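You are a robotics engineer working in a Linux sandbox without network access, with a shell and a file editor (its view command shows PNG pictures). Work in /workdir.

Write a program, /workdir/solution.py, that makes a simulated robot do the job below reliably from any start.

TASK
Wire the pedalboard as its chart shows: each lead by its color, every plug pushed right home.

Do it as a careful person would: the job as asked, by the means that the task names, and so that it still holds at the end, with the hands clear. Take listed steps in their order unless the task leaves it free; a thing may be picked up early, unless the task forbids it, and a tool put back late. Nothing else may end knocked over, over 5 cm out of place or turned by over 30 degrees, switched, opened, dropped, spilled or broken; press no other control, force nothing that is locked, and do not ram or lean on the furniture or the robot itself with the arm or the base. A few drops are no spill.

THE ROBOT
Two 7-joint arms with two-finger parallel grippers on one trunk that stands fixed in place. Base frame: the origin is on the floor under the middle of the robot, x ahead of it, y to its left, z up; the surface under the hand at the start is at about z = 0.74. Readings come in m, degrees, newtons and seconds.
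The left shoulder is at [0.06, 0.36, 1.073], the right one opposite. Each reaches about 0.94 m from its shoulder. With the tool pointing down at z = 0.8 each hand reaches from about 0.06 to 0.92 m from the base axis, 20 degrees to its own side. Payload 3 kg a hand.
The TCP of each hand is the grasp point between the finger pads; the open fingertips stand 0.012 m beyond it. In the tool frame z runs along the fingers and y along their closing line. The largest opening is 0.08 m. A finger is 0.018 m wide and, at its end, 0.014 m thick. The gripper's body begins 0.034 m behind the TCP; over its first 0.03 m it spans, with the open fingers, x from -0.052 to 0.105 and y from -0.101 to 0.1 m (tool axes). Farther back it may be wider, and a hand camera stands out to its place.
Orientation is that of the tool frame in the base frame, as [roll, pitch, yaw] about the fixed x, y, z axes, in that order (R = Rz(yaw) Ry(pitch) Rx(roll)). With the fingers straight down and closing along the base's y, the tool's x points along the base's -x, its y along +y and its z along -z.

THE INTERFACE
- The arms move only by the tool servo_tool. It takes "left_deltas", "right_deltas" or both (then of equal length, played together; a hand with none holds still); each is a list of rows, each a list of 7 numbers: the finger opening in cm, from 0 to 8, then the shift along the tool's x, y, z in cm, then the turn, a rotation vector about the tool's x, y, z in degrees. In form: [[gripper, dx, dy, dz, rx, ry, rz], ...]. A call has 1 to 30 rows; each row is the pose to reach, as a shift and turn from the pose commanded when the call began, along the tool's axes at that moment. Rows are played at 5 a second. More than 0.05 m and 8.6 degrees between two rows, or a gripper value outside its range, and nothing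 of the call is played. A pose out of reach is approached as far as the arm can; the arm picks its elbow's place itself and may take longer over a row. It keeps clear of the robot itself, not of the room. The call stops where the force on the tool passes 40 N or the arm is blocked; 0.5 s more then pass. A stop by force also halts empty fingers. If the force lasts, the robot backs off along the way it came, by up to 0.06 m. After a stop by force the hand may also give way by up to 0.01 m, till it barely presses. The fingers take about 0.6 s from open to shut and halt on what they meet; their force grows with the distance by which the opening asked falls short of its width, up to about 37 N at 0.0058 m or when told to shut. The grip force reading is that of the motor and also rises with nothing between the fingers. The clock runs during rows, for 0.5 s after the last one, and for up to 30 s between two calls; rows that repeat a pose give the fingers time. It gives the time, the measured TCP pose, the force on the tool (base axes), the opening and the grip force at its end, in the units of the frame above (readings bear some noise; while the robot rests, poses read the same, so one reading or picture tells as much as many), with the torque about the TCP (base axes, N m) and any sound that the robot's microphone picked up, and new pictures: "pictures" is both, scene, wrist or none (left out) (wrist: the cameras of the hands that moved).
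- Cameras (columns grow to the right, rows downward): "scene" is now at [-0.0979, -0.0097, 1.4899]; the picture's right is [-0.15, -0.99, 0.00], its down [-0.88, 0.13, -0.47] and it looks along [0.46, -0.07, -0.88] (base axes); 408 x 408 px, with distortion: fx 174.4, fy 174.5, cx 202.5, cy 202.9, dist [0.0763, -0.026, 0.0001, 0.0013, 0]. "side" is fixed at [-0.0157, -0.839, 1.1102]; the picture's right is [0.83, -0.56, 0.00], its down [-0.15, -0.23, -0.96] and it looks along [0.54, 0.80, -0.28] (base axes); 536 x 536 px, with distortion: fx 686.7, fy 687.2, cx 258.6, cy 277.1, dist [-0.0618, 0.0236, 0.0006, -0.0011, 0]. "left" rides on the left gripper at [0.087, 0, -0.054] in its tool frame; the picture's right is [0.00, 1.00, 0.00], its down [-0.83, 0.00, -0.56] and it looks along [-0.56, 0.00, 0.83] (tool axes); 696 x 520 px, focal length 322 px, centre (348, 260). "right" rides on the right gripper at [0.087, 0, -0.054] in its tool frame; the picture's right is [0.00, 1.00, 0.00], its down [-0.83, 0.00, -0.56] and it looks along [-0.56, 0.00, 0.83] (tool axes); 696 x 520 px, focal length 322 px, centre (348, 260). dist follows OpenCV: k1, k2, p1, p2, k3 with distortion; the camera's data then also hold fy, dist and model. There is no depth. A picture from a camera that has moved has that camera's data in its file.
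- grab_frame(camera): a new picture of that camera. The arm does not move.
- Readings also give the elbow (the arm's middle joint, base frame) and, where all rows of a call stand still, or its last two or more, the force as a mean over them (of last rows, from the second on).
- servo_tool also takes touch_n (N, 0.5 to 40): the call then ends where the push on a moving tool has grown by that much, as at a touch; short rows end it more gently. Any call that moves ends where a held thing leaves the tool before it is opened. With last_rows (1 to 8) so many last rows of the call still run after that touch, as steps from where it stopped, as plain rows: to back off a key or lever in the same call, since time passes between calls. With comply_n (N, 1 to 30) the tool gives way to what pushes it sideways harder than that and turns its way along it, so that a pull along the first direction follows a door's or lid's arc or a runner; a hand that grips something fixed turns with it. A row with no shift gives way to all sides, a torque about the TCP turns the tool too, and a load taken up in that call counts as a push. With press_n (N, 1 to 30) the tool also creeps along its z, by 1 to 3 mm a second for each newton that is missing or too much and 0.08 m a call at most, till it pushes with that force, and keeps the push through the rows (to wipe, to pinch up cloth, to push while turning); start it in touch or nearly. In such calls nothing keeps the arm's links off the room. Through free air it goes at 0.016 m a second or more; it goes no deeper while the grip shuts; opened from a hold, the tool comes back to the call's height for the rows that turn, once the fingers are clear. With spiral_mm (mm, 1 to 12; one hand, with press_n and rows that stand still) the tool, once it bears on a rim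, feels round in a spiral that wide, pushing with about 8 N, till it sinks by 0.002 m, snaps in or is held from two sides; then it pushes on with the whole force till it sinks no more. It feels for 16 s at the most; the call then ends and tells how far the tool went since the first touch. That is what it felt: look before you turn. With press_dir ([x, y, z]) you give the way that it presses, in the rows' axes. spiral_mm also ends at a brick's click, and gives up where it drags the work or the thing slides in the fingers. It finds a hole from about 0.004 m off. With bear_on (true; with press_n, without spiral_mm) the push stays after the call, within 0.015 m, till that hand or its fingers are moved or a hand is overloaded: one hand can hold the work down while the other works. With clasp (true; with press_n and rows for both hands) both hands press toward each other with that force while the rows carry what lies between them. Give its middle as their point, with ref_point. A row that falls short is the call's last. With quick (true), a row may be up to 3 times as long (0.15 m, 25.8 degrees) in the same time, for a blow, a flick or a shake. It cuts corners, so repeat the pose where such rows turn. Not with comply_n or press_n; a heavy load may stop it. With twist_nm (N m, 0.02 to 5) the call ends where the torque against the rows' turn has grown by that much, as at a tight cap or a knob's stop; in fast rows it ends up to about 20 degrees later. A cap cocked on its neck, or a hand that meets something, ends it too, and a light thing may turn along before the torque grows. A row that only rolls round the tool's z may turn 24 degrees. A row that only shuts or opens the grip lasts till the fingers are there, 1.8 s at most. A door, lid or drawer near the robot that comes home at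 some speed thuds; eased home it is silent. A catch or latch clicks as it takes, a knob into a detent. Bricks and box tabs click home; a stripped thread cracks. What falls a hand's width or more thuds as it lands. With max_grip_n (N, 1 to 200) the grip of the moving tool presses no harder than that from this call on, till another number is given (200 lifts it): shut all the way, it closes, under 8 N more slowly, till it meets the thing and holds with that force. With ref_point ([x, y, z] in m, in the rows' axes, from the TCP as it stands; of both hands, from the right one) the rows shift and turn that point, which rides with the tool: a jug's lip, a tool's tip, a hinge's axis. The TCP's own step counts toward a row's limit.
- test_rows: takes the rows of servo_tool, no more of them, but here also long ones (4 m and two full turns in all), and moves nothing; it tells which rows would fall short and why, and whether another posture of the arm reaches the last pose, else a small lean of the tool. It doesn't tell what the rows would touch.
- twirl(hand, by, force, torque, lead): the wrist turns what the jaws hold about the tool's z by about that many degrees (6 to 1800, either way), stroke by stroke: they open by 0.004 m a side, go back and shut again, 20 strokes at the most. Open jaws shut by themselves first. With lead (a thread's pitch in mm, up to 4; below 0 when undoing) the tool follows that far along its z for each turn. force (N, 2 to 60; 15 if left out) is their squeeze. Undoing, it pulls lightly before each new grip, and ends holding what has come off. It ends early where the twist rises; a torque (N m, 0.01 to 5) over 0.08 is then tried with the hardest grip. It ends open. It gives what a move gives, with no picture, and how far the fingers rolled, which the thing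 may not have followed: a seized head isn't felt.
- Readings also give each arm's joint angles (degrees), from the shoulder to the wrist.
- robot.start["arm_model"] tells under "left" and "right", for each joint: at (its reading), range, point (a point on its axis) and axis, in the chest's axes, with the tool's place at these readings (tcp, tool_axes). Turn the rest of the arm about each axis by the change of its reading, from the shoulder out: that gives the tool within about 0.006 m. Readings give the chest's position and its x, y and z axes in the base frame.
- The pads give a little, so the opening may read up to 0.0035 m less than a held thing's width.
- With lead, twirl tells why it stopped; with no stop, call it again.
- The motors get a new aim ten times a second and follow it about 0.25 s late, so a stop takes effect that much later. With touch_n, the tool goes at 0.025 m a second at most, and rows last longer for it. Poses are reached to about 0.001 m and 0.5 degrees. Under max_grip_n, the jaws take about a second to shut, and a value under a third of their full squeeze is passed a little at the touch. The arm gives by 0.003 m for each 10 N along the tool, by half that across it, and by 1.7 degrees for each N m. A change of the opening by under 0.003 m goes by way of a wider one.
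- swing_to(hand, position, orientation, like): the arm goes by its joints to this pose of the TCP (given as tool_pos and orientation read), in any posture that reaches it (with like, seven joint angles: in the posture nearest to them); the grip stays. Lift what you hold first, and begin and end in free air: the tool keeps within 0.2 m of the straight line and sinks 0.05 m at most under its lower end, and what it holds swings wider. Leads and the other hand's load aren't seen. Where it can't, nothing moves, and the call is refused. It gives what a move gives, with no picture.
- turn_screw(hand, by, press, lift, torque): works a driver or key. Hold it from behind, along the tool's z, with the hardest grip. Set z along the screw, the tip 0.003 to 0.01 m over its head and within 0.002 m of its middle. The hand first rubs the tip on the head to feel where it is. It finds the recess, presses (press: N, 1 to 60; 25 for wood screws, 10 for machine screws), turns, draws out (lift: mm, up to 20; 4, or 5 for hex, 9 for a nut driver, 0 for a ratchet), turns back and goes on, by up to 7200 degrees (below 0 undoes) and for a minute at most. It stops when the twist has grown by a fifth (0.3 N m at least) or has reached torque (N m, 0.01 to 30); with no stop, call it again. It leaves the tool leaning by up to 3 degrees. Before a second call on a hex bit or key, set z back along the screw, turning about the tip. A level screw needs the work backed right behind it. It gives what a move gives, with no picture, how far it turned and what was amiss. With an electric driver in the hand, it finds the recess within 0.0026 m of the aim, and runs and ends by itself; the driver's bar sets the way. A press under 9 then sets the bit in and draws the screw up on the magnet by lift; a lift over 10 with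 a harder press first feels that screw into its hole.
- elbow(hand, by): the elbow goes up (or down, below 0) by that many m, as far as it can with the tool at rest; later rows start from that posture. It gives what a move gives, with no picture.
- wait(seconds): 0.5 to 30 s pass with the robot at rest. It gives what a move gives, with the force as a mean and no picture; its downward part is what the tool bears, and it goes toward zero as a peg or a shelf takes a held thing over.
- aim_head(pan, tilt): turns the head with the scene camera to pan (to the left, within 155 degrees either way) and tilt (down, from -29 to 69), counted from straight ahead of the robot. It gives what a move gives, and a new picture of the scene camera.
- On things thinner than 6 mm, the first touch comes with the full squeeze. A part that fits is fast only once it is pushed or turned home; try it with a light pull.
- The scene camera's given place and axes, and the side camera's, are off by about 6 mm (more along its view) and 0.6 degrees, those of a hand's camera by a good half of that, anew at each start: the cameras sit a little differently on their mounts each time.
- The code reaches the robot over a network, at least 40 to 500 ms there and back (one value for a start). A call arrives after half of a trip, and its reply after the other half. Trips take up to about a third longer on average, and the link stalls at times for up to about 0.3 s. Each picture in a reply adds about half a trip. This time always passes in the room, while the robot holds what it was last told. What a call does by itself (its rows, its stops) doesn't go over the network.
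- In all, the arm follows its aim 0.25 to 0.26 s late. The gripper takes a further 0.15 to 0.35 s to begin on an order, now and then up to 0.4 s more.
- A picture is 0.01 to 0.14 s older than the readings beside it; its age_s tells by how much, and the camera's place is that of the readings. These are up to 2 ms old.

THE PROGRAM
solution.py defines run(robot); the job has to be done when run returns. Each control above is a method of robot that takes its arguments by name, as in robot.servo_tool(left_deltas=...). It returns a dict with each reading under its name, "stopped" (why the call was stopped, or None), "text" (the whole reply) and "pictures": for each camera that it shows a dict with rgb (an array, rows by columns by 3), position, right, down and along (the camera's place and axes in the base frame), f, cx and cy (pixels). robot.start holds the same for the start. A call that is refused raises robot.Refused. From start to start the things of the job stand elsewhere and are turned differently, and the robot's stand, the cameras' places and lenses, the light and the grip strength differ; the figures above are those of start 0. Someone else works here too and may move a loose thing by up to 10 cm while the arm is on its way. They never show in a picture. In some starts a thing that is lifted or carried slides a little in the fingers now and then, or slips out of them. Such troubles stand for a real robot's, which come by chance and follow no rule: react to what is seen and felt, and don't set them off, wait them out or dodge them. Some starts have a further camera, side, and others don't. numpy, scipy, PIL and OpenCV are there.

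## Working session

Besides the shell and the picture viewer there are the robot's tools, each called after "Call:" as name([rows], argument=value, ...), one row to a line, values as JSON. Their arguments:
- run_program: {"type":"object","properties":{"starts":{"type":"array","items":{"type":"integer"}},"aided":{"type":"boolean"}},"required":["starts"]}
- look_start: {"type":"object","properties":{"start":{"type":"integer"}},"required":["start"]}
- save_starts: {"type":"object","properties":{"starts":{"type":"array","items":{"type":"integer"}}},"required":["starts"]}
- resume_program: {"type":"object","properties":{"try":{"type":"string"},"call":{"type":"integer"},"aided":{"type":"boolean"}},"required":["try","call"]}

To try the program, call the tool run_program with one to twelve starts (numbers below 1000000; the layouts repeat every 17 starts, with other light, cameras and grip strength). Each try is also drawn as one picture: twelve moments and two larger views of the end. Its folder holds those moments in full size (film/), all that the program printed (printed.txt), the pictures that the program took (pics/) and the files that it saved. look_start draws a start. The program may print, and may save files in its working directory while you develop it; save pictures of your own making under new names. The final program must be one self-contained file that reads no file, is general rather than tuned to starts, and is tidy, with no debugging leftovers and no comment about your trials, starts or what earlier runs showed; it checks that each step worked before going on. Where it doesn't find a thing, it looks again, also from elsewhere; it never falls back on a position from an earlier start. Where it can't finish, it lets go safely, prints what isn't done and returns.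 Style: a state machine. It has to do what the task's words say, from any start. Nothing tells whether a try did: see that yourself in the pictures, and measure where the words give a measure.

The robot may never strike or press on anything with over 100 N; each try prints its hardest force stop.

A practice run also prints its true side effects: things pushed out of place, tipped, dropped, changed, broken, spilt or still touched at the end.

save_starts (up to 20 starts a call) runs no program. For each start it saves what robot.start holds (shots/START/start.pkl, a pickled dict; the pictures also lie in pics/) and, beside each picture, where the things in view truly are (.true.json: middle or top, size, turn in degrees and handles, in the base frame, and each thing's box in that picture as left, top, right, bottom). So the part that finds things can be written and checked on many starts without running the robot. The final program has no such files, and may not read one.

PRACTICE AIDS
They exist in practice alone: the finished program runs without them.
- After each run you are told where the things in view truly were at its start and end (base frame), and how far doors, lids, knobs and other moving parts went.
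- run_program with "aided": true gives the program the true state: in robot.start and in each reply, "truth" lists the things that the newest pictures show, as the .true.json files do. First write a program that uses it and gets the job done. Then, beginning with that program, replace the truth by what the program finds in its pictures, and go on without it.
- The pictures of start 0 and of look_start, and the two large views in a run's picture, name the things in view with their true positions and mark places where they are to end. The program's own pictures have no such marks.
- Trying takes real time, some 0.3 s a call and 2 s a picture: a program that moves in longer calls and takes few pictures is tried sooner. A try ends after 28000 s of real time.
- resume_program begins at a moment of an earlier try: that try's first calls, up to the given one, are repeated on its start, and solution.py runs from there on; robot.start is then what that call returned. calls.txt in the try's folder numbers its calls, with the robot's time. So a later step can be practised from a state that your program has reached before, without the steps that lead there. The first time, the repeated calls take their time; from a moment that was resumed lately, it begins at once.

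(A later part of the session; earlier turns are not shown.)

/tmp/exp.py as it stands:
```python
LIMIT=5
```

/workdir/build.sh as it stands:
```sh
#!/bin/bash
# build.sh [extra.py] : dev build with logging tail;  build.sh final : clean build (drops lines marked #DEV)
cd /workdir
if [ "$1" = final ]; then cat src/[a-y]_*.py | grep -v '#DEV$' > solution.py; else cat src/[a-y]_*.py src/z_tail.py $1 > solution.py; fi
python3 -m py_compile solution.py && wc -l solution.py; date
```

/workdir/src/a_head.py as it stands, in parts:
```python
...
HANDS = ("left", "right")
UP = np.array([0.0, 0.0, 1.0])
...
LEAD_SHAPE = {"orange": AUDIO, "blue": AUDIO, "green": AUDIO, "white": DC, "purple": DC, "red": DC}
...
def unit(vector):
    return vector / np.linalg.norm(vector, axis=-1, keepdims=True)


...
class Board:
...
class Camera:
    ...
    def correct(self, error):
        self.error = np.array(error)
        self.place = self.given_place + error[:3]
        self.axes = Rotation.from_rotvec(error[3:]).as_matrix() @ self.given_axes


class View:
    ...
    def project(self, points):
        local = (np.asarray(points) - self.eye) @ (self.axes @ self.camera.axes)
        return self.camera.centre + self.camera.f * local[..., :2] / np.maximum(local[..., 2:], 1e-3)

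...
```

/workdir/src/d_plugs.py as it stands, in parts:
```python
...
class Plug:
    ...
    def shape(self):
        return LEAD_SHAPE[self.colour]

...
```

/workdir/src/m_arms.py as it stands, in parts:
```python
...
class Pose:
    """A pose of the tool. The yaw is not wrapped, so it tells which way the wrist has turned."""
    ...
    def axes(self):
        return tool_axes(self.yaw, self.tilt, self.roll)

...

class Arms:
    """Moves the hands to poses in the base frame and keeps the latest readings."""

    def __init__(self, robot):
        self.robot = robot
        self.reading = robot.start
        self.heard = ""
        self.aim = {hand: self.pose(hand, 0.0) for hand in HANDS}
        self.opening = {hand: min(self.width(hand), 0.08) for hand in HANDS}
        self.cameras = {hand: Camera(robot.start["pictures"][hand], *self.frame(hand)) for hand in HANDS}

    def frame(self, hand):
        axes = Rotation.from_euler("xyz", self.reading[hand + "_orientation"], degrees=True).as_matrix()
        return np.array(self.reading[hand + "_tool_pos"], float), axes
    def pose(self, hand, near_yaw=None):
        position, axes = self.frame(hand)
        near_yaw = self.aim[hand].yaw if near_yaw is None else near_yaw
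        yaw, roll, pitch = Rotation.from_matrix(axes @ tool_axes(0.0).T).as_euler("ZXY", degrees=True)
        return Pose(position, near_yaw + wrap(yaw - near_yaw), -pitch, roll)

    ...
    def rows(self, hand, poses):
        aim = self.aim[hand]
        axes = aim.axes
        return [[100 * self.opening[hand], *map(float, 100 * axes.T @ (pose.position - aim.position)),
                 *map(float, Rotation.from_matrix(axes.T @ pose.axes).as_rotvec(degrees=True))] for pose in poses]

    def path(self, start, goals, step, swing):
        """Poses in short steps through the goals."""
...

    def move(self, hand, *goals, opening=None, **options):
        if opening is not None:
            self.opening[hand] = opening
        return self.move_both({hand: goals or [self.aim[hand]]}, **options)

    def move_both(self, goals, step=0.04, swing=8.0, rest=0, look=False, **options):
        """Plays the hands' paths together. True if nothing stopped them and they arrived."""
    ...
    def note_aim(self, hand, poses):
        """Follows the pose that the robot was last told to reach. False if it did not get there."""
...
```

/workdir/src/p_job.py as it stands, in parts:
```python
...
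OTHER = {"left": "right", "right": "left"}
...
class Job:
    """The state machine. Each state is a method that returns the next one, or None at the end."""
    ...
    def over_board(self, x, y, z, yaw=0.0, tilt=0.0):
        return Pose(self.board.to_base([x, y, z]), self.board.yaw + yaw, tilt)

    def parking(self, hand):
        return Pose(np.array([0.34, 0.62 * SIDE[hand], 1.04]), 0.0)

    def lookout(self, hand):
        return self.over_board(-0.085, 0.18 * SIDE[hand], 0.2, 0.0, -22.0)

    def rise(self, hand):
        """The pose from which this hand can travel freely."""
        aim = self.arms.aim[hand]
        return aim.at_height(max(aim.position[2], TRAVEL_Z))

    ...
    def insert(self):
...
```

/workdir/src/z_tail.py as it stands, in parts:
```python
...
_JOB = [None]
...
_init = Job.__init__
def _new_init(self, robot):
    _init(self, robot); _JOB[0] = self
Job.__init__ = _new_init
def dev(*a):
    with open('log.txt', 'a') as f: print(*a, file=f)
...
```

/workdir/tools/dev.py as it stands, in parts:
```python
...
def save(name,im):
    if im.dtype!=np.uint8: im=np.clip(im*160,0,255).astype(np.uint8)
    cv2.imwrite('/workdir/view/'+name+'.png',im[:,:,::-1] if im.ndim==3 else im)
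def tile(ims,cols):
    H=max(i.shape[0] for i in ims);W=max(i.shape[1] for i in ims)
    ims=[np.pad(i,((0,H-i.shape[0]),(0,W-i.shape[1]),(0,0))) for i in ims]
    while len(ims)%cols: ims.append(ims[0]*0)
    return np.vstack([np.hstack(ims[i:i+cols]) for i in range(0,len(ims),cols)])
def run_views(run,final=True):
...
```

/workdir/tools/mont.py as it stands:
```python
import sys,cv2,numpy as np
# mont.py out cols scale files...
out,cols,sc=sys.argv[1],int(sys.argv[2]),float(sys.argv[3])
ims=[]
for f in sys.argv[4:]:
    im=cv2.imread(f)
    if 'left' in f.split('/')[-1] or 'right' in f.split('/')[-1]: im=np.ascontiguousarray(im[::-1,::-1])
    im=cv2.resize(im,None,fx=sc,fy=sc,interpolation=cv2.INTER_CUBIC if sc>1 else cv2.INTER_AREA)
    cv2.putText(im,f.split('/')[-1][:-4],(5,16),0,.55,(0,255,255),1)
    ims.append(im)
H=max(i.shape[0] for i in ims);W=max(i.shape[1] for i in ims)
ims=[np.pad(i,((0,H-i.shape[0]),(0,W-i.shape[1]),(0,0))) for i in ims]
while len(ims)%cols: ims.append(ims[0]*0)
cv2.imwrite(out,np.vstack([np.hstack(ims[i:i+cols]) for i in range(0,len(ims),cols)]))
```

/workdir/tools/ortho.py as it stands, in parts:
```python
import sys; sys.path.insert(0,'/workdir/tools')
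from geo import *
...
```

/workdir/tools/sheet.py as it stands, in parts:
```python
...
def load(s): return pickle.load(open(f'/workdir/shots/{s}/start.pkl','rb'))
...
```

```bash
cd /workdir && sed -n 10,22p runs/009_start4/calls.txt | cut -c1-400; grep "down False" runs/009_start0/log.txt | cut -c170-400; grep push runs/009_start0/log.txt | head -1 | cut -c150-600; cat runs/009_start7/log.txt | grep -v -E '^   (orange|white|blue|green|purple|red) [0-9]|^==' | sed 's/stopped in row/S/; s/(left hand).*//; s/(right hand).*//' | cut -c1-110 | head -50; python3 tools/mont.py view/a.png 3 0.7 $(ls runs/009_start4/pics/*.png | tail -2) $(ls runs/009_start4/film/*.png | tail -1) $(ls runs/009_start11/pics/*.png | tail -2) $(ls runs/009_start11/film/*.png | tail -1)
```

```text
10 32.6 s servo_tool
11 35.9 s servo_tool
12 38.1 s servo_tool
13 42.7 s servo_tool
14 47.3 s servo_tool
15 49.8 s servo_tool
16 54.1 s test_rows
17 54.2 s test_rows
18 54.4 s test_rows
19 54.5 s test_rows
20 54.6 s test_rows
21 54.7 s test_rows
22 56.2 s servo_tool
l got [-0.1 -0.5  3.8] [-0.2  0.5  1.5]
l got [-0.1 -0.  -0.7] [0.6 0.1 0.3]
ow lies on the row's line, as far along as the tool got
left 0.20780593024942806 [0.6 0.  0.8] -5.272917158348023
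right 0.2072007219117334 [0.6 0.  0.8] -5.39602778274287
   cannot right red 6 122
   left red 6 (d81 y256 h5.5 yaw88 p0 s1.00) [skew-34 tilt4 open34 along2 cost4.5]
   cannot right red 6 121
   left red 6 (d81 y257 h5.5 yaw87 p0 s0.99) [skew-34 tilt4 open34 along2 cost5.8]
   cannot right green 10 94
   cannot left green 10 94
   cannot left blue 8 -85
   right blue 8 (d142 y-169 h7.0 yaw-85 p0 s0.97) [skew0 tilt4 open22 along-2 cost2.8]
   fit (d142 y-169 h6.8 yaw-84 p-1 s1.00) [skew34 tilt3 open45 along2 cost3.7]
   down True None [ 0.4 -0.5  0.6] [ 0.2  0.3 -0.5]
   shut 12.3 [-2.   7.3 -4. ] [0.1 0.  0.4]
   lifted True 12.3 [ 0.2  0.1 -0.1]
   carried 12.3 None [ 0.4  0.2 -0.5]
   jacks 4 0.10 [-0.1 -0.3  0.1]
   push [20.7 -0.2  0.1] [ 2.5 -0.5 -0.4]  S 15 
   push [20.7 -0.2  0.1] [-0.3 -0.4  0.4]  S 3 
   push [20.7 -0.3  0.1] [ 0.3 -0.9 -0.5]  S 3 
   push [20.9 -0.3  0.1] [ 0.1 -0.1  0.5]  S 3 
   push [21.  -0.3  0.1] [ 1.5 -0.1 -1. ]  S 4 
   push [21.3 -0.2  0.2] [ 1.3 -0.3 -0.5]  S 4 
   push [21.3 -0.2  0.2] [-1.3 -1.3  2.1]  S 3 
   cannot right green 10 94
   cannot left green 10 94
   right blue 8 (d164 y-94 h7.0 yaw-11 p0 s0.98) [skew0 tilt4 open22 along-2 cost2.0]
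   fit (d163 y-92 h6.8 yaw-8 p0 s1.00) [skew0 tilt4 open22 along-2 cost1.7]
   down False S 7 
   shut 12.4 [ 1.1  6.3 -3.8] [0.2 0.  0.2]
   lifted True 12.4 [ 0.2 -0.  -0.1]
   carried 12.4 None [ 0.3  0.1 -0.1]
   jacks 3 0.07 [ 0.1 -0.1  0.1]
   push [18.7 -0.3  0.1] [ 0.1  0.9 -0.5]  S 14 
   push [18.6 -0.2 -0. ] [ 0.7 -1.2 -0.5]  S 2 
   push [19.6 -0.2 -0. ] [ 1.1 -0.8  0.3]  S 4 
   push [19.6 -0.3 -0. ] [ 0.2  1.1 -0.6]  S 3 
   push [19.6 -0.3  0. ] [ 0.1 -0.3  0.4]  S 3 
   push [19.6 -0.4 -0.1] [-0.4 -0.7 -0.1]  S 3 
   push [19.7 -0.3 -0. ] [-0.1  0.6 -0.3]  S 3 
   cannot right green 10 94
   cannot left green 10 94
   right blue 8 (d159 y-94 h7.0 yaw-11 p0 s0.99) [skew0 tilt4 open22 along-2 cost2.1]
   fit (d159 y-93 h6.5 yaw-8 p-1 s1.00) [skew0 tilt3 open22 along-2 cost1.5]
   down True None [0.4 0.5 0.1] [ 0.7  0.1 -0.1]
   shut 12.1 [ 1.7  7.3 -4. ] [ 0.  -0.1  0.1]
   lifted True 12.1 [-0.1  0.1 -0. ]
   carried 12.1 None [ 0.1  0.2 -0.3]
   jacks 3 0.11 [-0.  -0.2  0. ]
   push [19.  -0.4 -0.8] [ 0.1  1.3 -2.6]  S 15 
   push [19.5 -0.3 -0.8] [ 0.7 -0.9 -2.7]  S 3 
```

View /workdir/view/a.png

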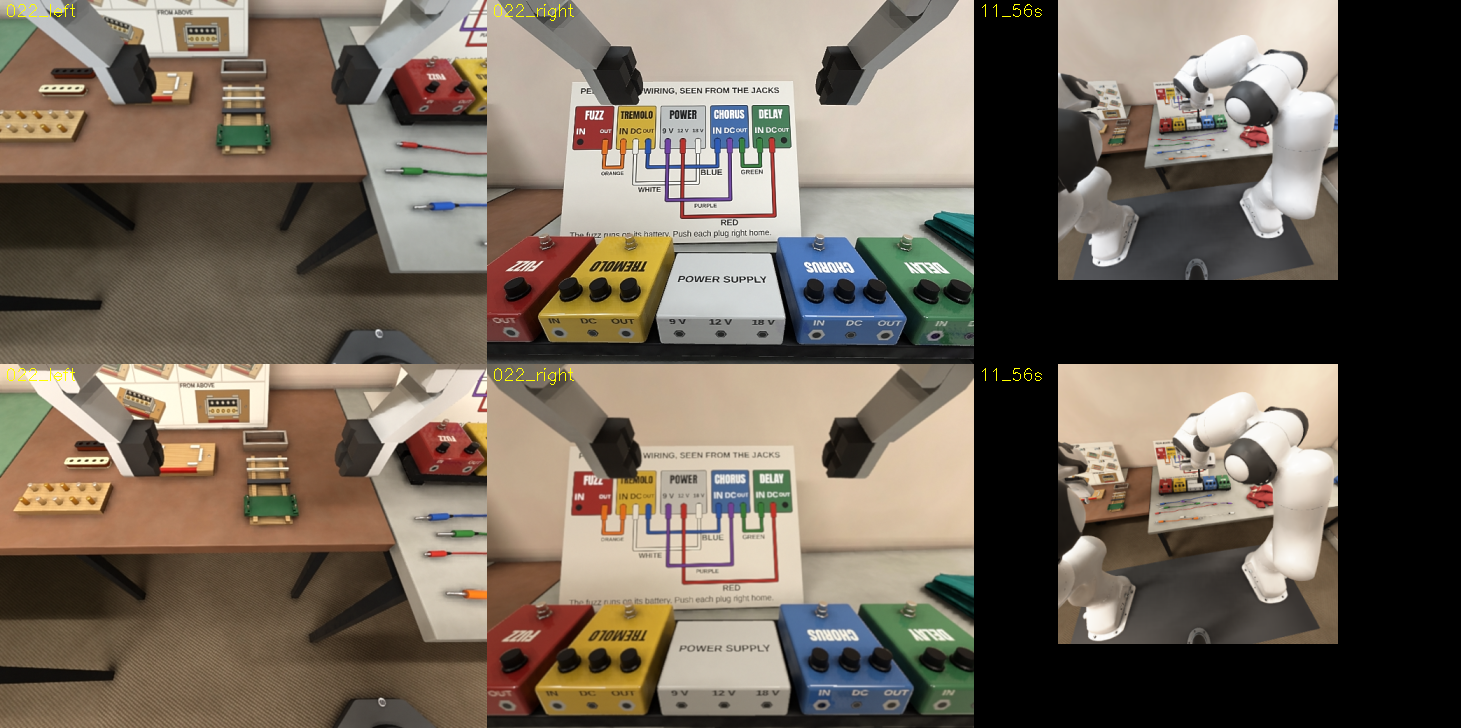

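```bash
cd /workdir && cat >> src/z_tail.py <<'E'
_move_both = Arms.move_both
def _logged_move(self, goals, **kw):
    ok = _move_both(self, goals, **kw)
    st = self.reading['stopped']
    if not ok and not (st and 'as much as was asked' in st):
        dev('   !! move failed in', _sys._getframe(1).f_code.co_name, _sys._getframe(2).f_code.co_name, st,
            {h: (self.pose(h).values - g[-1].values) * [1000, 1000, 1000, 1, 1, 1] for h, g in goals.items()}, {h: np.round(self.reading[h + '_joint angles']) for h in goals})
    return ok
Arms.move_both = _logged_move
def _resume(robot, run, upto=None):
    """dev: a Job with the calibration of an earlier try"""
    L = _STATE
    robot.start['pictures'] = robot.start.get('pictures') or {}
    for h in HANDS:
        if h not in robot.start['pictures']: robot.start['pictures'][h] = robot.grab_frame(camera=h)['pictures'][h]
    j = Job(robot)
    for h in HANDS:
        c = j.arms.cameras[h]; c.given_place, c.given_axes = map(np.array, L[h]['given']); c.white = np.array(L[h]['white'], np.float32); c.correct(np.array(L[h]['error']))
    j.board = Board(*L['board']); j.wiring = L['wiring']; j.plugged = L['plugged']
    return j
E
cat > tools/state.py <<'E'
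import sys,pickle,glob,numpy as np
run=sorted(glob.glob(f'/workdir/runs/{sys.argv[1]}*'))[0]; t=float(sys.argv[2]) if len(sys.argv)>2 else 1e9
L=pickle.load(open(run+'/views.pkl','rb')); S={}
for c in L:
    S[c['hand']]=dict(given=[x.tolist() for x in c['given']],white=c['white'].tolist(),error=c['error'].tolist())
    if c['extra'].get('wiring') and (c['time']<=t or 'board' not in S): S.update(board=list(map(float,c['extra']['board'])),wiring=c['extra']['wiring'],plugged=c['extra']['plugged'])
print('_STATE =',S)
E
(python3 tools/state.py 009_start4; cat <<'E'
LIMIT=1
def run(robot):
    j=_resume(robot,''); a=j.arms
    print(robot.start['right_joint angles'],robot.start['left_joint angles'],robot.start['right_elbow'])
    print({h:[ (np.round(x['range']).tolist()) for x in robot.start['arm_model'][h]['joints']] for h in HANDS} if 'arm_model' in robot.start else None)
    a.move_both({hand: [j.rise(hand), j.lookout(hand)] for hand in HANDS})
    print(a.reading['text'])
    a.move('right',j.lookout('right')); a.move('left',j.lookout('left')); print(a.reading['stopped'])
    for h in HANDS:
        way=[j.over_board(-.111,.291,.08,87,-15),j.over_board(-.111,.291,-.03,87,4),j.over_board(-.08,-.149,.04),j.over_board(-.012,-.149,.005)]
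        poses=a.path(a.aim[h],way,0.5,60.)
        r=robot.test_rows(**{h+'_deltas':a.rows(h,poses)}); print(h,r['text'])
        o=OTHER[h]
        r=robot.test_rows(**{h+'_deltas':a.rows(h,[a.aim[h]]+poses),o+'_deltas':a.rows(o,[j.parking(o)]*(len(poses)+1))}); print(h,'both',r['text'])
E
) > /tmp/exp.py; python3 -c "
import pickle; s=pickle.load(open('shots/0/start.pkl','rb')); print(s['arm_model']['left'])"; ./build.sh /tmp/exp.py
```

```text
{'at': [20.96, 1.54, 4.38, 116.57, -0.13, 61.89, 25.4], 'range': [[-164.0, 164.0], [-99.0, 99.0], [-164.0, 164.0], [6.0, 174.0], [-164.0, 164.0], [-33.0, 179.0], [-209.0, 119.0]], 'point': [[0.06, 0.36, 0.0], [0.06, 0.36, 0.0], [0.068, 0.357, 0.3159], [0.1425, 0.3217, 0.3137], [0.4837, 0.1599, 0.2055], [0.4837, 0.1599, 0.2055], [0.5631, 0.1222, 0.0985]], 'axis': [[0.0, 0.0, -1.0], [0.3576, 0.9339, 0.0], [-0.0252, 0.0096, -0.9996], [0.4279, 0.9038, -0.0021], [-0.7968, 0.3783, 0.4712], [0.4289, 0.9034, 0.0], [0.0, 0.0, 1.0]], 'slides': [False, False, False, False, False, False, False], 'tcp': [0.5631, 0.1222, -0.0015], 'tool_axes': [[-1.0, 0.0, 0.0], [0.0, 1.0, 0.0], [0.0, 0.0, -1.0]]}
1134 solution.py
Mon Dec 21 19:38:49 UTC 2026
```

```bash
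cd /workdir && sed -i "/arm_model/d" /tmp/exp.py && ./build.sh /tmp/exp.py
```

```text
1133 solution.py
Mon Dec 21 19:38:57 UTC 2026
```

Call:
resume_program(try="009_start4", call=14)

```text
start 4: the program ran to its end; ended at 54 s after 8 calls; force stops 0; side effects: none; picture: runs/010_start4/film.png
truly, at the start (base frame, m): orange lead middle [0.379, -0.006, 0.744]; orange plug middle [0.382, 0.119, 0.747], turned -1.0 degrees; orange plug middle [0.375, -0.13, 0.747], turned 177.0 degrees; white lead middle [0.419, -0.117, 0.743]; white plug middle [0.431, 0.054, 0.745], turned 175.0 degrees; white plug middle [0.408, -0.287, 0.745], turned -3.0 degrees; blue lead middle [0.453, 0.011, 0.743]; blue plug middle [0.443, 0.2, 0.747], turned 131.0 degrees; blue plug middle [0.462, -0.178, 0.747], turned 151.0 degrees; red lead middle [0.541, -0.006, 0.743]; red plug middle [0.569, 0.198, 0.745], turned 171.0 degrees; red plug middle [0.515, -0.211, 0.745], turned -6.0 degrees; green lead middle [0.506, 0.101, 0.744]; green plug middle [0.51, 0.225, 0.747], turned 178.0 degrees; green plug middle [0.504, -0.024, 0.747], turned -1.0 degrees; purple lead middle [0.578, -0.161, 0.743]
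truly, at the end (base frame, m): orange lead middle [0.379, -0.006, 0.744]; orange plug middle [0.382, 0.119, 0.747], turned -1.0 degrees; orange plug middle [0.375, -0.13, 0.747], turned 177.0 degrees; white lead middle [0.419, -0.117, 0.743]; white plug middle [0.431, 0.054, 0.745], turned 175.0 degrees; white plug middle [0.408, -0.287, 0.745], turned -3.0 degrees; blue lead middle [0.453, 0.011, 0.743]; blue plug middle [0.443, 0.2, 0.747], turned 131.0 degrees; blue plug middle [0.462, -0.178, 0.747], turned 151.0 degrees; red lead middle [0.541, -0.006, 0.743]; red plug middle [0.569, 0.198, 0.745], turned 171.0 degrees; red plug middle [0.515, -0.211, 0.745], turned -6.0 degrees; green lead middle [0.506, 0.101, 0.744]; green plug middle [0.51, 0.225, 0.747], turned 178.0 degrees; green plug middle [0.504, -0.024, 0.747], turned -1.0 degrees; purple lead middle [0.578, -0.161, 0.743]
[63.9, 26.7, -19.2, 105.4, 117.7, -29.7, -79.8] [97.1, 34.1, -141.6, 149.8, 23.5, 60.2, -61.9] [0.1778, -0.1811, 1.3181]
time: 49.2
left_tool_pos: [0.3837, 0.509, 1.0286]
left_orientation: [179.9, -4.8, 179.6]
left_wrist_force: [0.1, 1.4, -0.3]
left_wrist_torque: [0.01, -0.01, -0.02]
left_grip_width: 0.0801
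left_finger_force: 0.1
left_joint angles: [117.8, 35.7, -142.9, 152.3, 20.2, 63.2, -41.8]
left_elbow: [0.0422, 0.2248, 1.3687]
right_tool_pos: [0.584, -0.0869, 1.0]
right_orientation: [179.4, 33.4, 179.5]
right_wrist_force: [0.5, 0.7, 0.6]
right_wrist_torque: [-0.02, -0.02, 0.01]
right_grip_width: 0.08
right_finger_force: 0.0
right_joint angles: [56.9, 24.6, -24.9, 98.3, 163.5, -32.6, -131.3]
right_elbow: [0.198, -0.2142, 1.3311]
right hand out of reach, approached as far as the arm can: row 4 (row 4: joint 5, 6 at its end (1 is at the shoulder); short by 0.024 m and 9.0 degrees)
left joints allow a turn about the tool's z of: [170.0, -190.0]
right joints allow a turn about the tool's z of: [250.0, -80.0]
chest position: [0.0, 0.0001, 1.073]
chest axes: [[1.0, 0.0, 0.0001], [0.0, 1.0, -0.0001], [-0.0001, 0.0001, 1.0]]
head pan, tilt: [-6.7, 50.3]
None
left left hand would fall short: row 3, 4, 5, 6 (row 3: joint 1, 7 at its end (1 is at the shoulder); short by 0.042 m and 8.0 degrees; no clear posture reaches the last pose from here; it does with the tool turned by [0.0, -30.0, 0.0] degrees about the base axes)
left both left hand would fall short: row 4, 5, 6, 7 (row 4: joint 1, 7 at its end (1 is at the shoulder); short by 0.042 m and 8.0 degrees; no clear posture reaches the last pose from here; it does with the tool turned by [0.0, -30.0, 0.0] degrees about the base axes)
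right hand would fall short: row 1, 2, 3, 4, 5, 6, 7 (row 1: joint 5, 6 at its end (1 is at the shoulder); short by 0.426 m and 25.0 degrees; another posture of the arm reaches the last pose)
right right hand would fall short: row 1, 2, 3, 4, 5, 6 (row 1: joint 5, 6 at its end (1 is at the shoulder); short by 0.161 m and 47.0 degrees; another posture of the arm reaches the last pose)
right both right hand would fall short: row 2, 3, 4, 5, 6, 7 (row 2: joint 5, 6 at its end (1 is at the shoulder); short by 0.16 m and 47.0 degrees; another posture of the arm reaches the last pose)
```

```bash
cd /workdir
cat > /tmp/t7.py <<'E'
import sys; sys.path.insert(0,'/workdir/tools')
from dev import *
cams,V=run_views('009_start0')
ims=[]
sel=[v for v in V if v.tag in('approach','take','carry','insert')]
for v in sel[:8]+[v for v in sel if 150<v.time<160][:2]+[v for v in sel if 215<v.time<228][:2]:
    im=np.ascontiguousarray(v.rgb[::-1,::-1][:380,100:596]); cv2.putText(im,'%s %.0f'%(v.tag,v.time),(5,370),0,.6,(0,255,255),1); ims.append(im)
save('a',cv2.resize(tile(ims,4),None,fx=.78,fy=.78,interpolation=cv2.INTER_AREA))
E
python3 /tmp/t7.py
```

```text
(no output)
```

View /workdir/view/a.png

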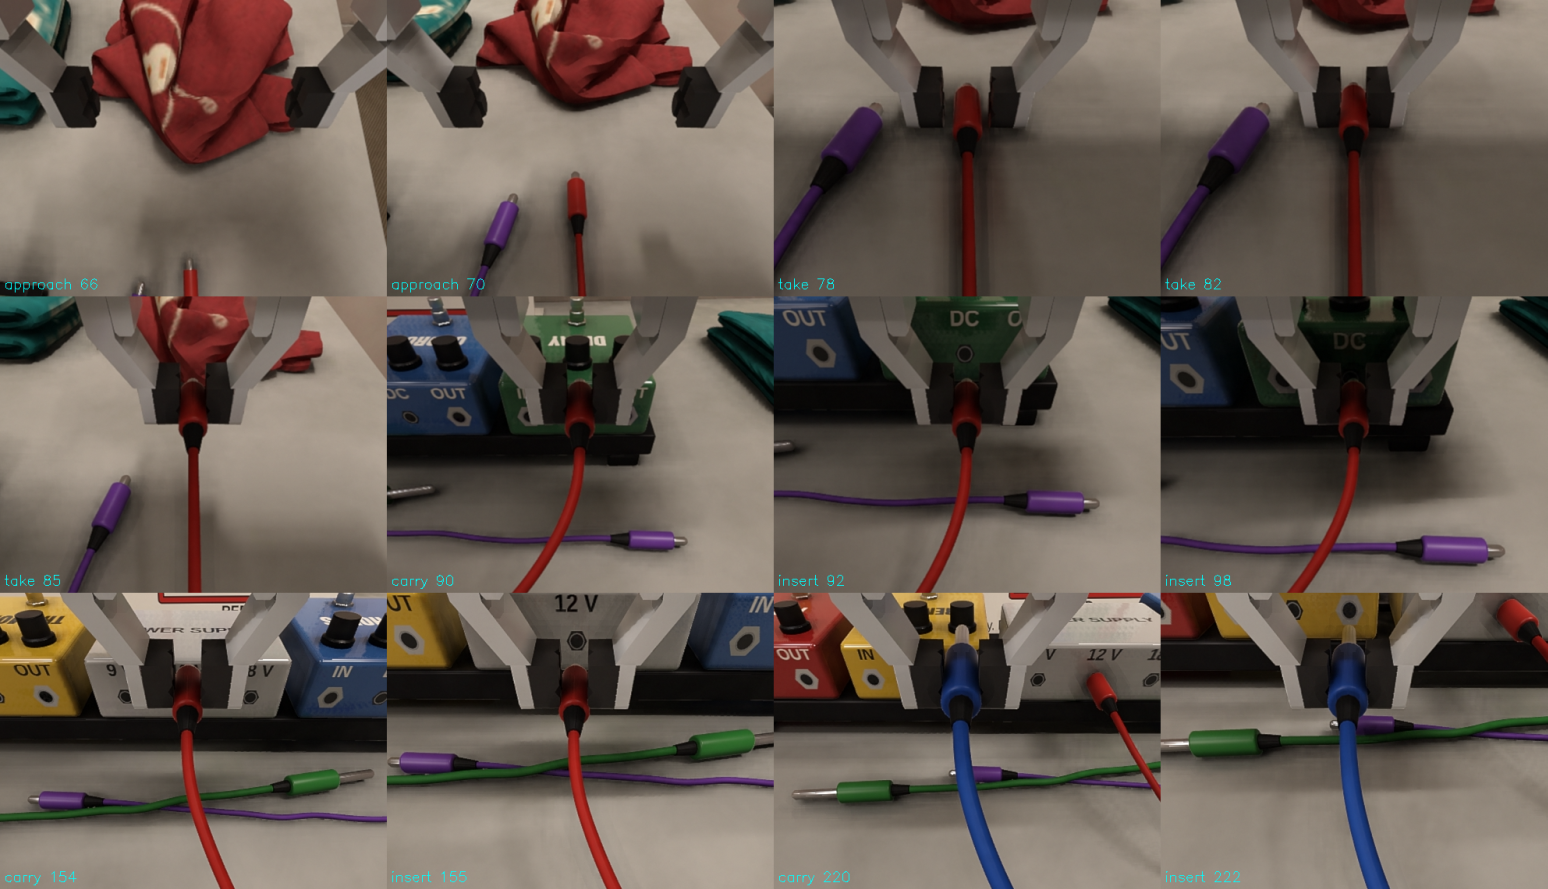

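```bash
cd /workdir && cat >> tools/dev.py <<'E'
def held_pose(v,held):
    a,d,p=held; c=v.tcp+v.axes@[-a,0,d]; ax=v.axes@np.array([-np.cos(np.radians(p)),0,-np.sin(np.radians(p))]); return c,ax
def zoom(v,shape,c,ax,k=5,half=(34,60),gain=None,col=(0,255,255)):
    u=v.project(c+ax*0.002); x0,y0=int(u[0])-half[0],int(u[1])-half[1]-8
    im=np.pad(v.rgb,((200,200),(200,200),(0,0)))[y0+200:y0+2*half[1]+200,x0+200:x0+2*half[0]+200].astype(np.float32)/v.camera.white
    im=np.clip(255*(im/1.2)**.7,0,255).astype(np.uint8)
    im=cv2.resize(im,None,fx=k,fy=k,interpolation=cv2.INTER_CUBIC)
    n=unit(np.cross(ax,UP)); m=np.cross(ax,n); t=np.linspace(0,2*np.pi,24)[:,None]; h=shape.body/2
    for s,r in ((h,shape.radius),(-h,shape.radius),(-h,shape.cone_radius),(-h-shape.cone,shape.cable_radius),(h+shape.pin,shape.pin_radius)):
        for p in (v.project(c+s*ax+r*(np.cos(t)*n+np.sin(t)*m))-[x0,y0]+.5)*k: cv2.circle(im,(int(p[0]),int(p[1])),1,col,-1)
    return np.ascontiguousarray(im[::-1,::-1])
E
cat > /tmp/t7.py <<'E'
import sys; sys.path.insert(0,'/workdir/tools')
from dev import *
ims=[]
for run,ts in (('009_start0',(82,92,155,222)),('009_start7',None)):
    cams,V=run_views(run)
    sel=[v for v in V if v.extra.get('held') and v.opening<0.014]
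    if ts: sel=[min(sel,key=lambda v:abs(v.time-t)) for t in ts]
    else: sel=[sel[i] for i in (0,1,2,3)]
    for v in sel:
        ims.append(zoom(v,LEAD_SHAPE[v.extra['colour']],*held_pose(v,v.extra['held']),k=4,half=(46,58)))
save('a',tile(ims,4))
E
python3 /tmp/t7.py
```

```text
(no output)
```

View /workdir/view/a.png

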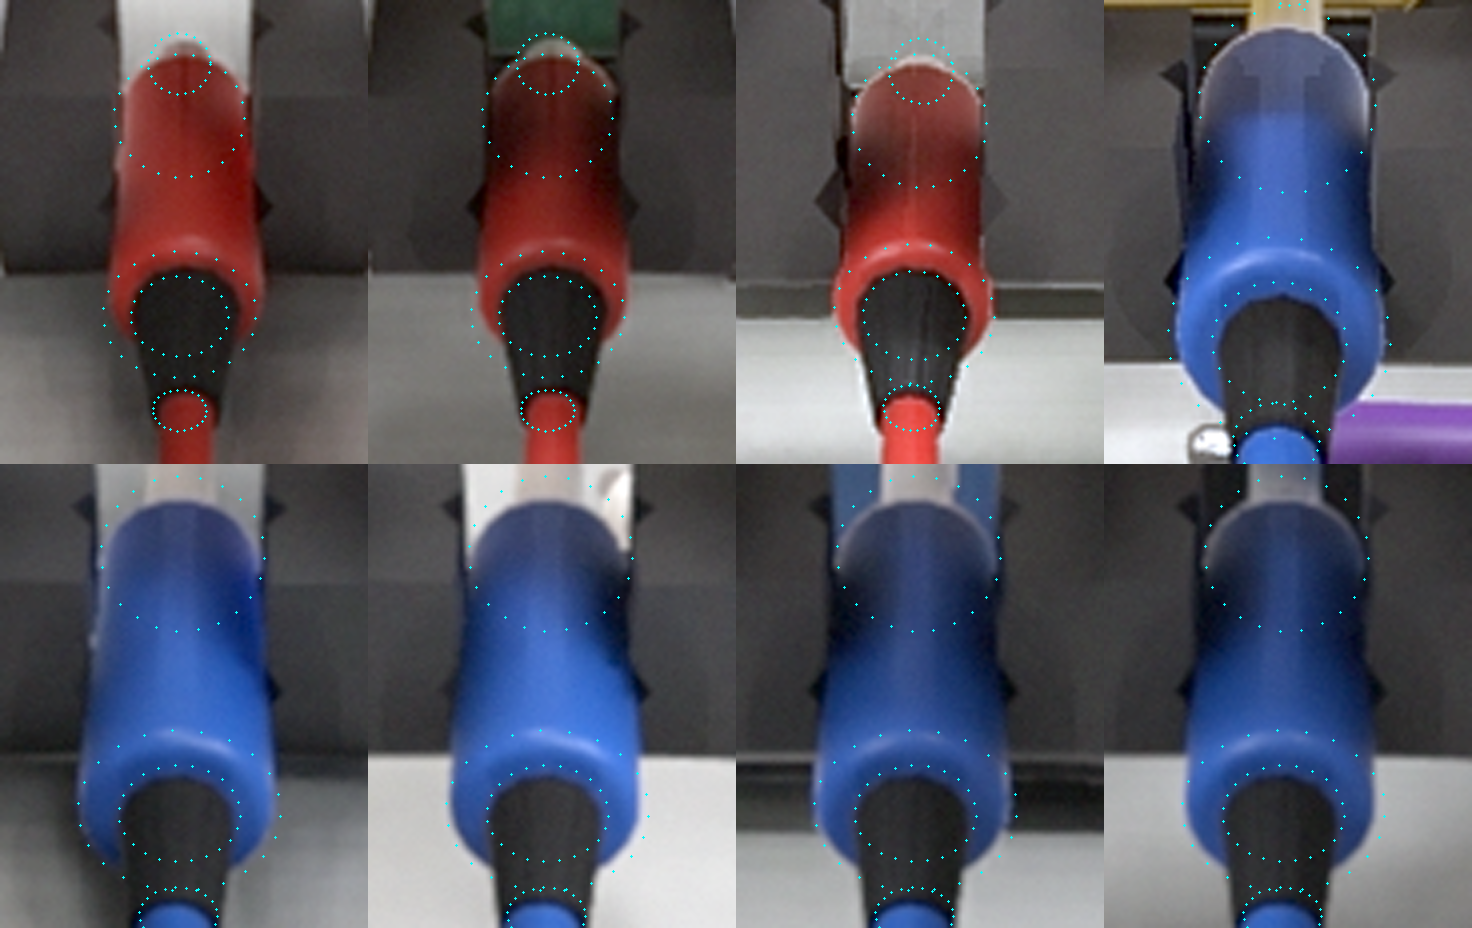

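```bash
cd /workdir && python3 - <<'E'
s=open('src/m_arms.py').read()
s=s.replace('''class Arms:
''','''class Chain:
    """An arm's joints: which posture, with the elbow on top, puts the tool at a pose."""

    def __init__(self, model, chest, chest_axes):
        self.zero = np.radians(model["at"])
        self.limits = np.radians(np.array(model["range"]) + [6.0, -6.0])
        self.points = chest + np.array(model["point"]) @ chest_axes
        self.axes = unit(np.array(model["axis"]) @ chest_axes)
        self.tcp = chest + np.array(model["tcp"]) @ chest_axes
        self.tool = Rotation.from_matrix((np.array(model["tool_axes"]) @ chest_axes).T).as_matrix()

    def frame(self, joints):
        position, axes = self.tcp, self.tool
        turns = Rotation.from_rotvec(self.axes * (joints - self.zero)[:, None]).as_matrix()
        for point, rotation in zip(self.points[::-1], turns[::-1]):
            position, axes = point + rotation @ (position - point), rotation @ axes
        return position, axes

    def posture(self, pose):
        """The joint angles for this pose, or None if it is out of reach."""
        out = pose.position - self.points[0]
        bearing = np.degrees(np.arctan2(out[1], out[0]))
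        guess = np.radians([-bearing, -25.0, 0.0, 115.0, 0.0, 40.0, pose.yaw - bearing])
        start = np.clip(guess, *(self.limits + [0.01, -0.01]).T)
        if np.linalg.norm(out) > 0.93 or np.abs(start - guess).max() > 0.9:
            return None
        axes = pose.axes

        def misses(joints):
            position, reached = self.frame(joints)
            return np.r_[100 * (position - pose.position), 20 * (reached - axes).ravel(), 0.3 * joints[2], 0.15 * joints[4]]

        fit = least_squares(misses, start, bounds=self.limits.T, max_nfev=25, xtol=1e-3, ftol=1e-3)
        return np.degrees(fit.x) if np.linalg.norm(fit.fun[:12]) < 0.2 else None

    def strain(self, poses):
        """How awkward the worst of these poses is for the arm: about 1 at the most, or infinite."""
        worst = 0.0
        for pose in poses:
            joints = self.posture(pose)
            if joints is None:
                return np.inf
            worst = max(worst, abs(joints[2]) / 40.0, (75.0 - joints[3]) / 40.0)
        return worst


class Arms:
''')
s=s.replace('''*self.frame(hand)) for hand in HANDS}
''','''*self.frame(hand)) for hand in HANDS}
        chest = np.array(robot.start["chest position"]), np.array(robot.start["chest axes"])
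        self.chains = {hand: Chain(robot.start["arm_model"][hand], *chest) for hand in HANDS}
''')
s=s.replace('''    def move(self''','''    def swing(self, hand, goal):
        """Goes through free air to the goal, ending with the elbow on top."""
        like = self.chains[hand].posture(goal)
        if like is None:
            return False
        orientation = Rotation.from_matrix(goal.axes).as_euler("xyz", degrees=True)
        try:
            self.reading = self.robot.swing_to(hand=hand, position=goal.position.tolist(),
                                               orientation=orientation.tolist(), like=like.tolist())
        except self.robot.Refused as refusal:  #DEV
            dev("   !! swing refused", hand, refusal)  #DEV
            return self.move(hand, goal)  #DEV
        except self.robot.Refused:
            return self.move(hand, goal)
        return self.note_aim(hand, [goal])

    def move(self''')
open('src/m_arms.py','w').write(s)
s=open('src/z_tail.py').read()
s=s.replace("    j = Job(robot)\n","    robot.start.setdefault('arm_model', L['arm_model'])\n    j = Job(robot)\n")
s=s.replace("    _init(self, robot); _JOB[0] = self\n","    _init(self, robot); _JOB[0] = self; _pickle.dump(robot.start['arm_model'], open('model.pkl', 'wb'))\n")
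open('src/z_tail.py','w').write(s)
s=open('tools/state.py').read()
s=s.replace("print('_STATE","import os\nS['arm_model']=pickle.load(open(run+'/model.pkl','rb')) if os.path.exists(run+'/model.pkl') else pickle.load(open('/workdir/shots/%s/start.pkl'%run.split('start')[-1],'rb'))['arm_model']\nprint('_STATE")
open('tools/state.py','w').write(s)
E
cat > /tmp/t8.py <<'E'
import sys; sys.path.insert(0,'/workdir/tools')
from dev import *
np.set_printoptions(precision=0,suppress=True,linewidth=200)
s=pickle.load(open('shots/0/start.pkl','rb')); print(s['arm_model']['right']['range'])
C={h:Chain(s['arm_model'][h],np.array(s['chest position']),np.array(s['chest axes'])) for h in HANDS}
for h,p,yaw,tilt in (('left',(.5,.21,.755),87,4),('left',(.5,.1,.755),95,4),('left',(.3,.1,.755),95,4),('right',(.5,.21,.755),87,4),('left',(.5,-.2,.755),-180,4),('left',(.6,-.25,.79),0,4),('left',(.67,-.2,.79),0,4),('right',(.67,.2,.79),0,4),('right',(.67,.1,.79),0,4),('right',(.46,-.36,.755),-30,24),('left',(.36,.74,1.04),0,0),('right',(.6,-.05,1.13),0,28),('right',(.3,-.36,.755),-90,4)):
    t=time.time(); print(h,p,yaw,tilt,C[h].posture(Pose(np.array(p),yaw,tilt)),'%.3f'%(time.time()-t))
E
python3 /tmp/t8.py
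```

```text
[[-164.0, 164.0], [-99.0, 99.0], [-164.0, 164.0], [6.0, 174.0], [-164.0, 164.0], [-33.0, 179.0], [-209.0, 119.0]]
left (0.5, 0.21, 0.755) 87 4 [ 25.  27.  -5. 141.  -6.  14. 113.] 0.011
left (0.5, 0.1, 0.755) 95 4 [ 54.  33. -20. 130.  20.  22. 113.] 0.011
left (0.3, 0.1, 0.755) 95 4 [ 82.  22. -23. 156.  42.  10. 113.] 0.012
right (0.5, 0.21, 0.755) 87 4 [ 40.  56.  15.  84. -15.  39. -27.] 0.023
left (0.5, -0.2, 0.755) -180 4 [  51.   55.    1.   80.    3.   47. -131.] 0.012
left (0.6, -0.25, 0.79) 0 4 [50. 82. -2. 27. -2. 69. 50.] 0.017
left (0.67, -0.2, 0.79) 0 4 None 0.014
right (0.67, 0.2, 0.79) 0 4 None 0.021
right (0.67, 0.1, 0.79) 0 4 [ 31.  59.   9.  70. -13.  49.  44.] 0.023
right (0.46, -0.36, 0.755) -30 24 [ 37.  33. -26. 160.   7. -27.  40.] 0.020
left (0.36, 0.74, 1.04) 0 0 [-52.  -9.  -0. 133.   0.  55. -52.] 0.014
right (0.6, -0.05, 1.13) 0 28 [ 32.  -0.   0. 118. -23.  40.  47.] 0.012
right (0.3, -0.36, 0.755) -90 4 [ 39.  21. -14. 162. 110.   1.   6.] 0.029
```

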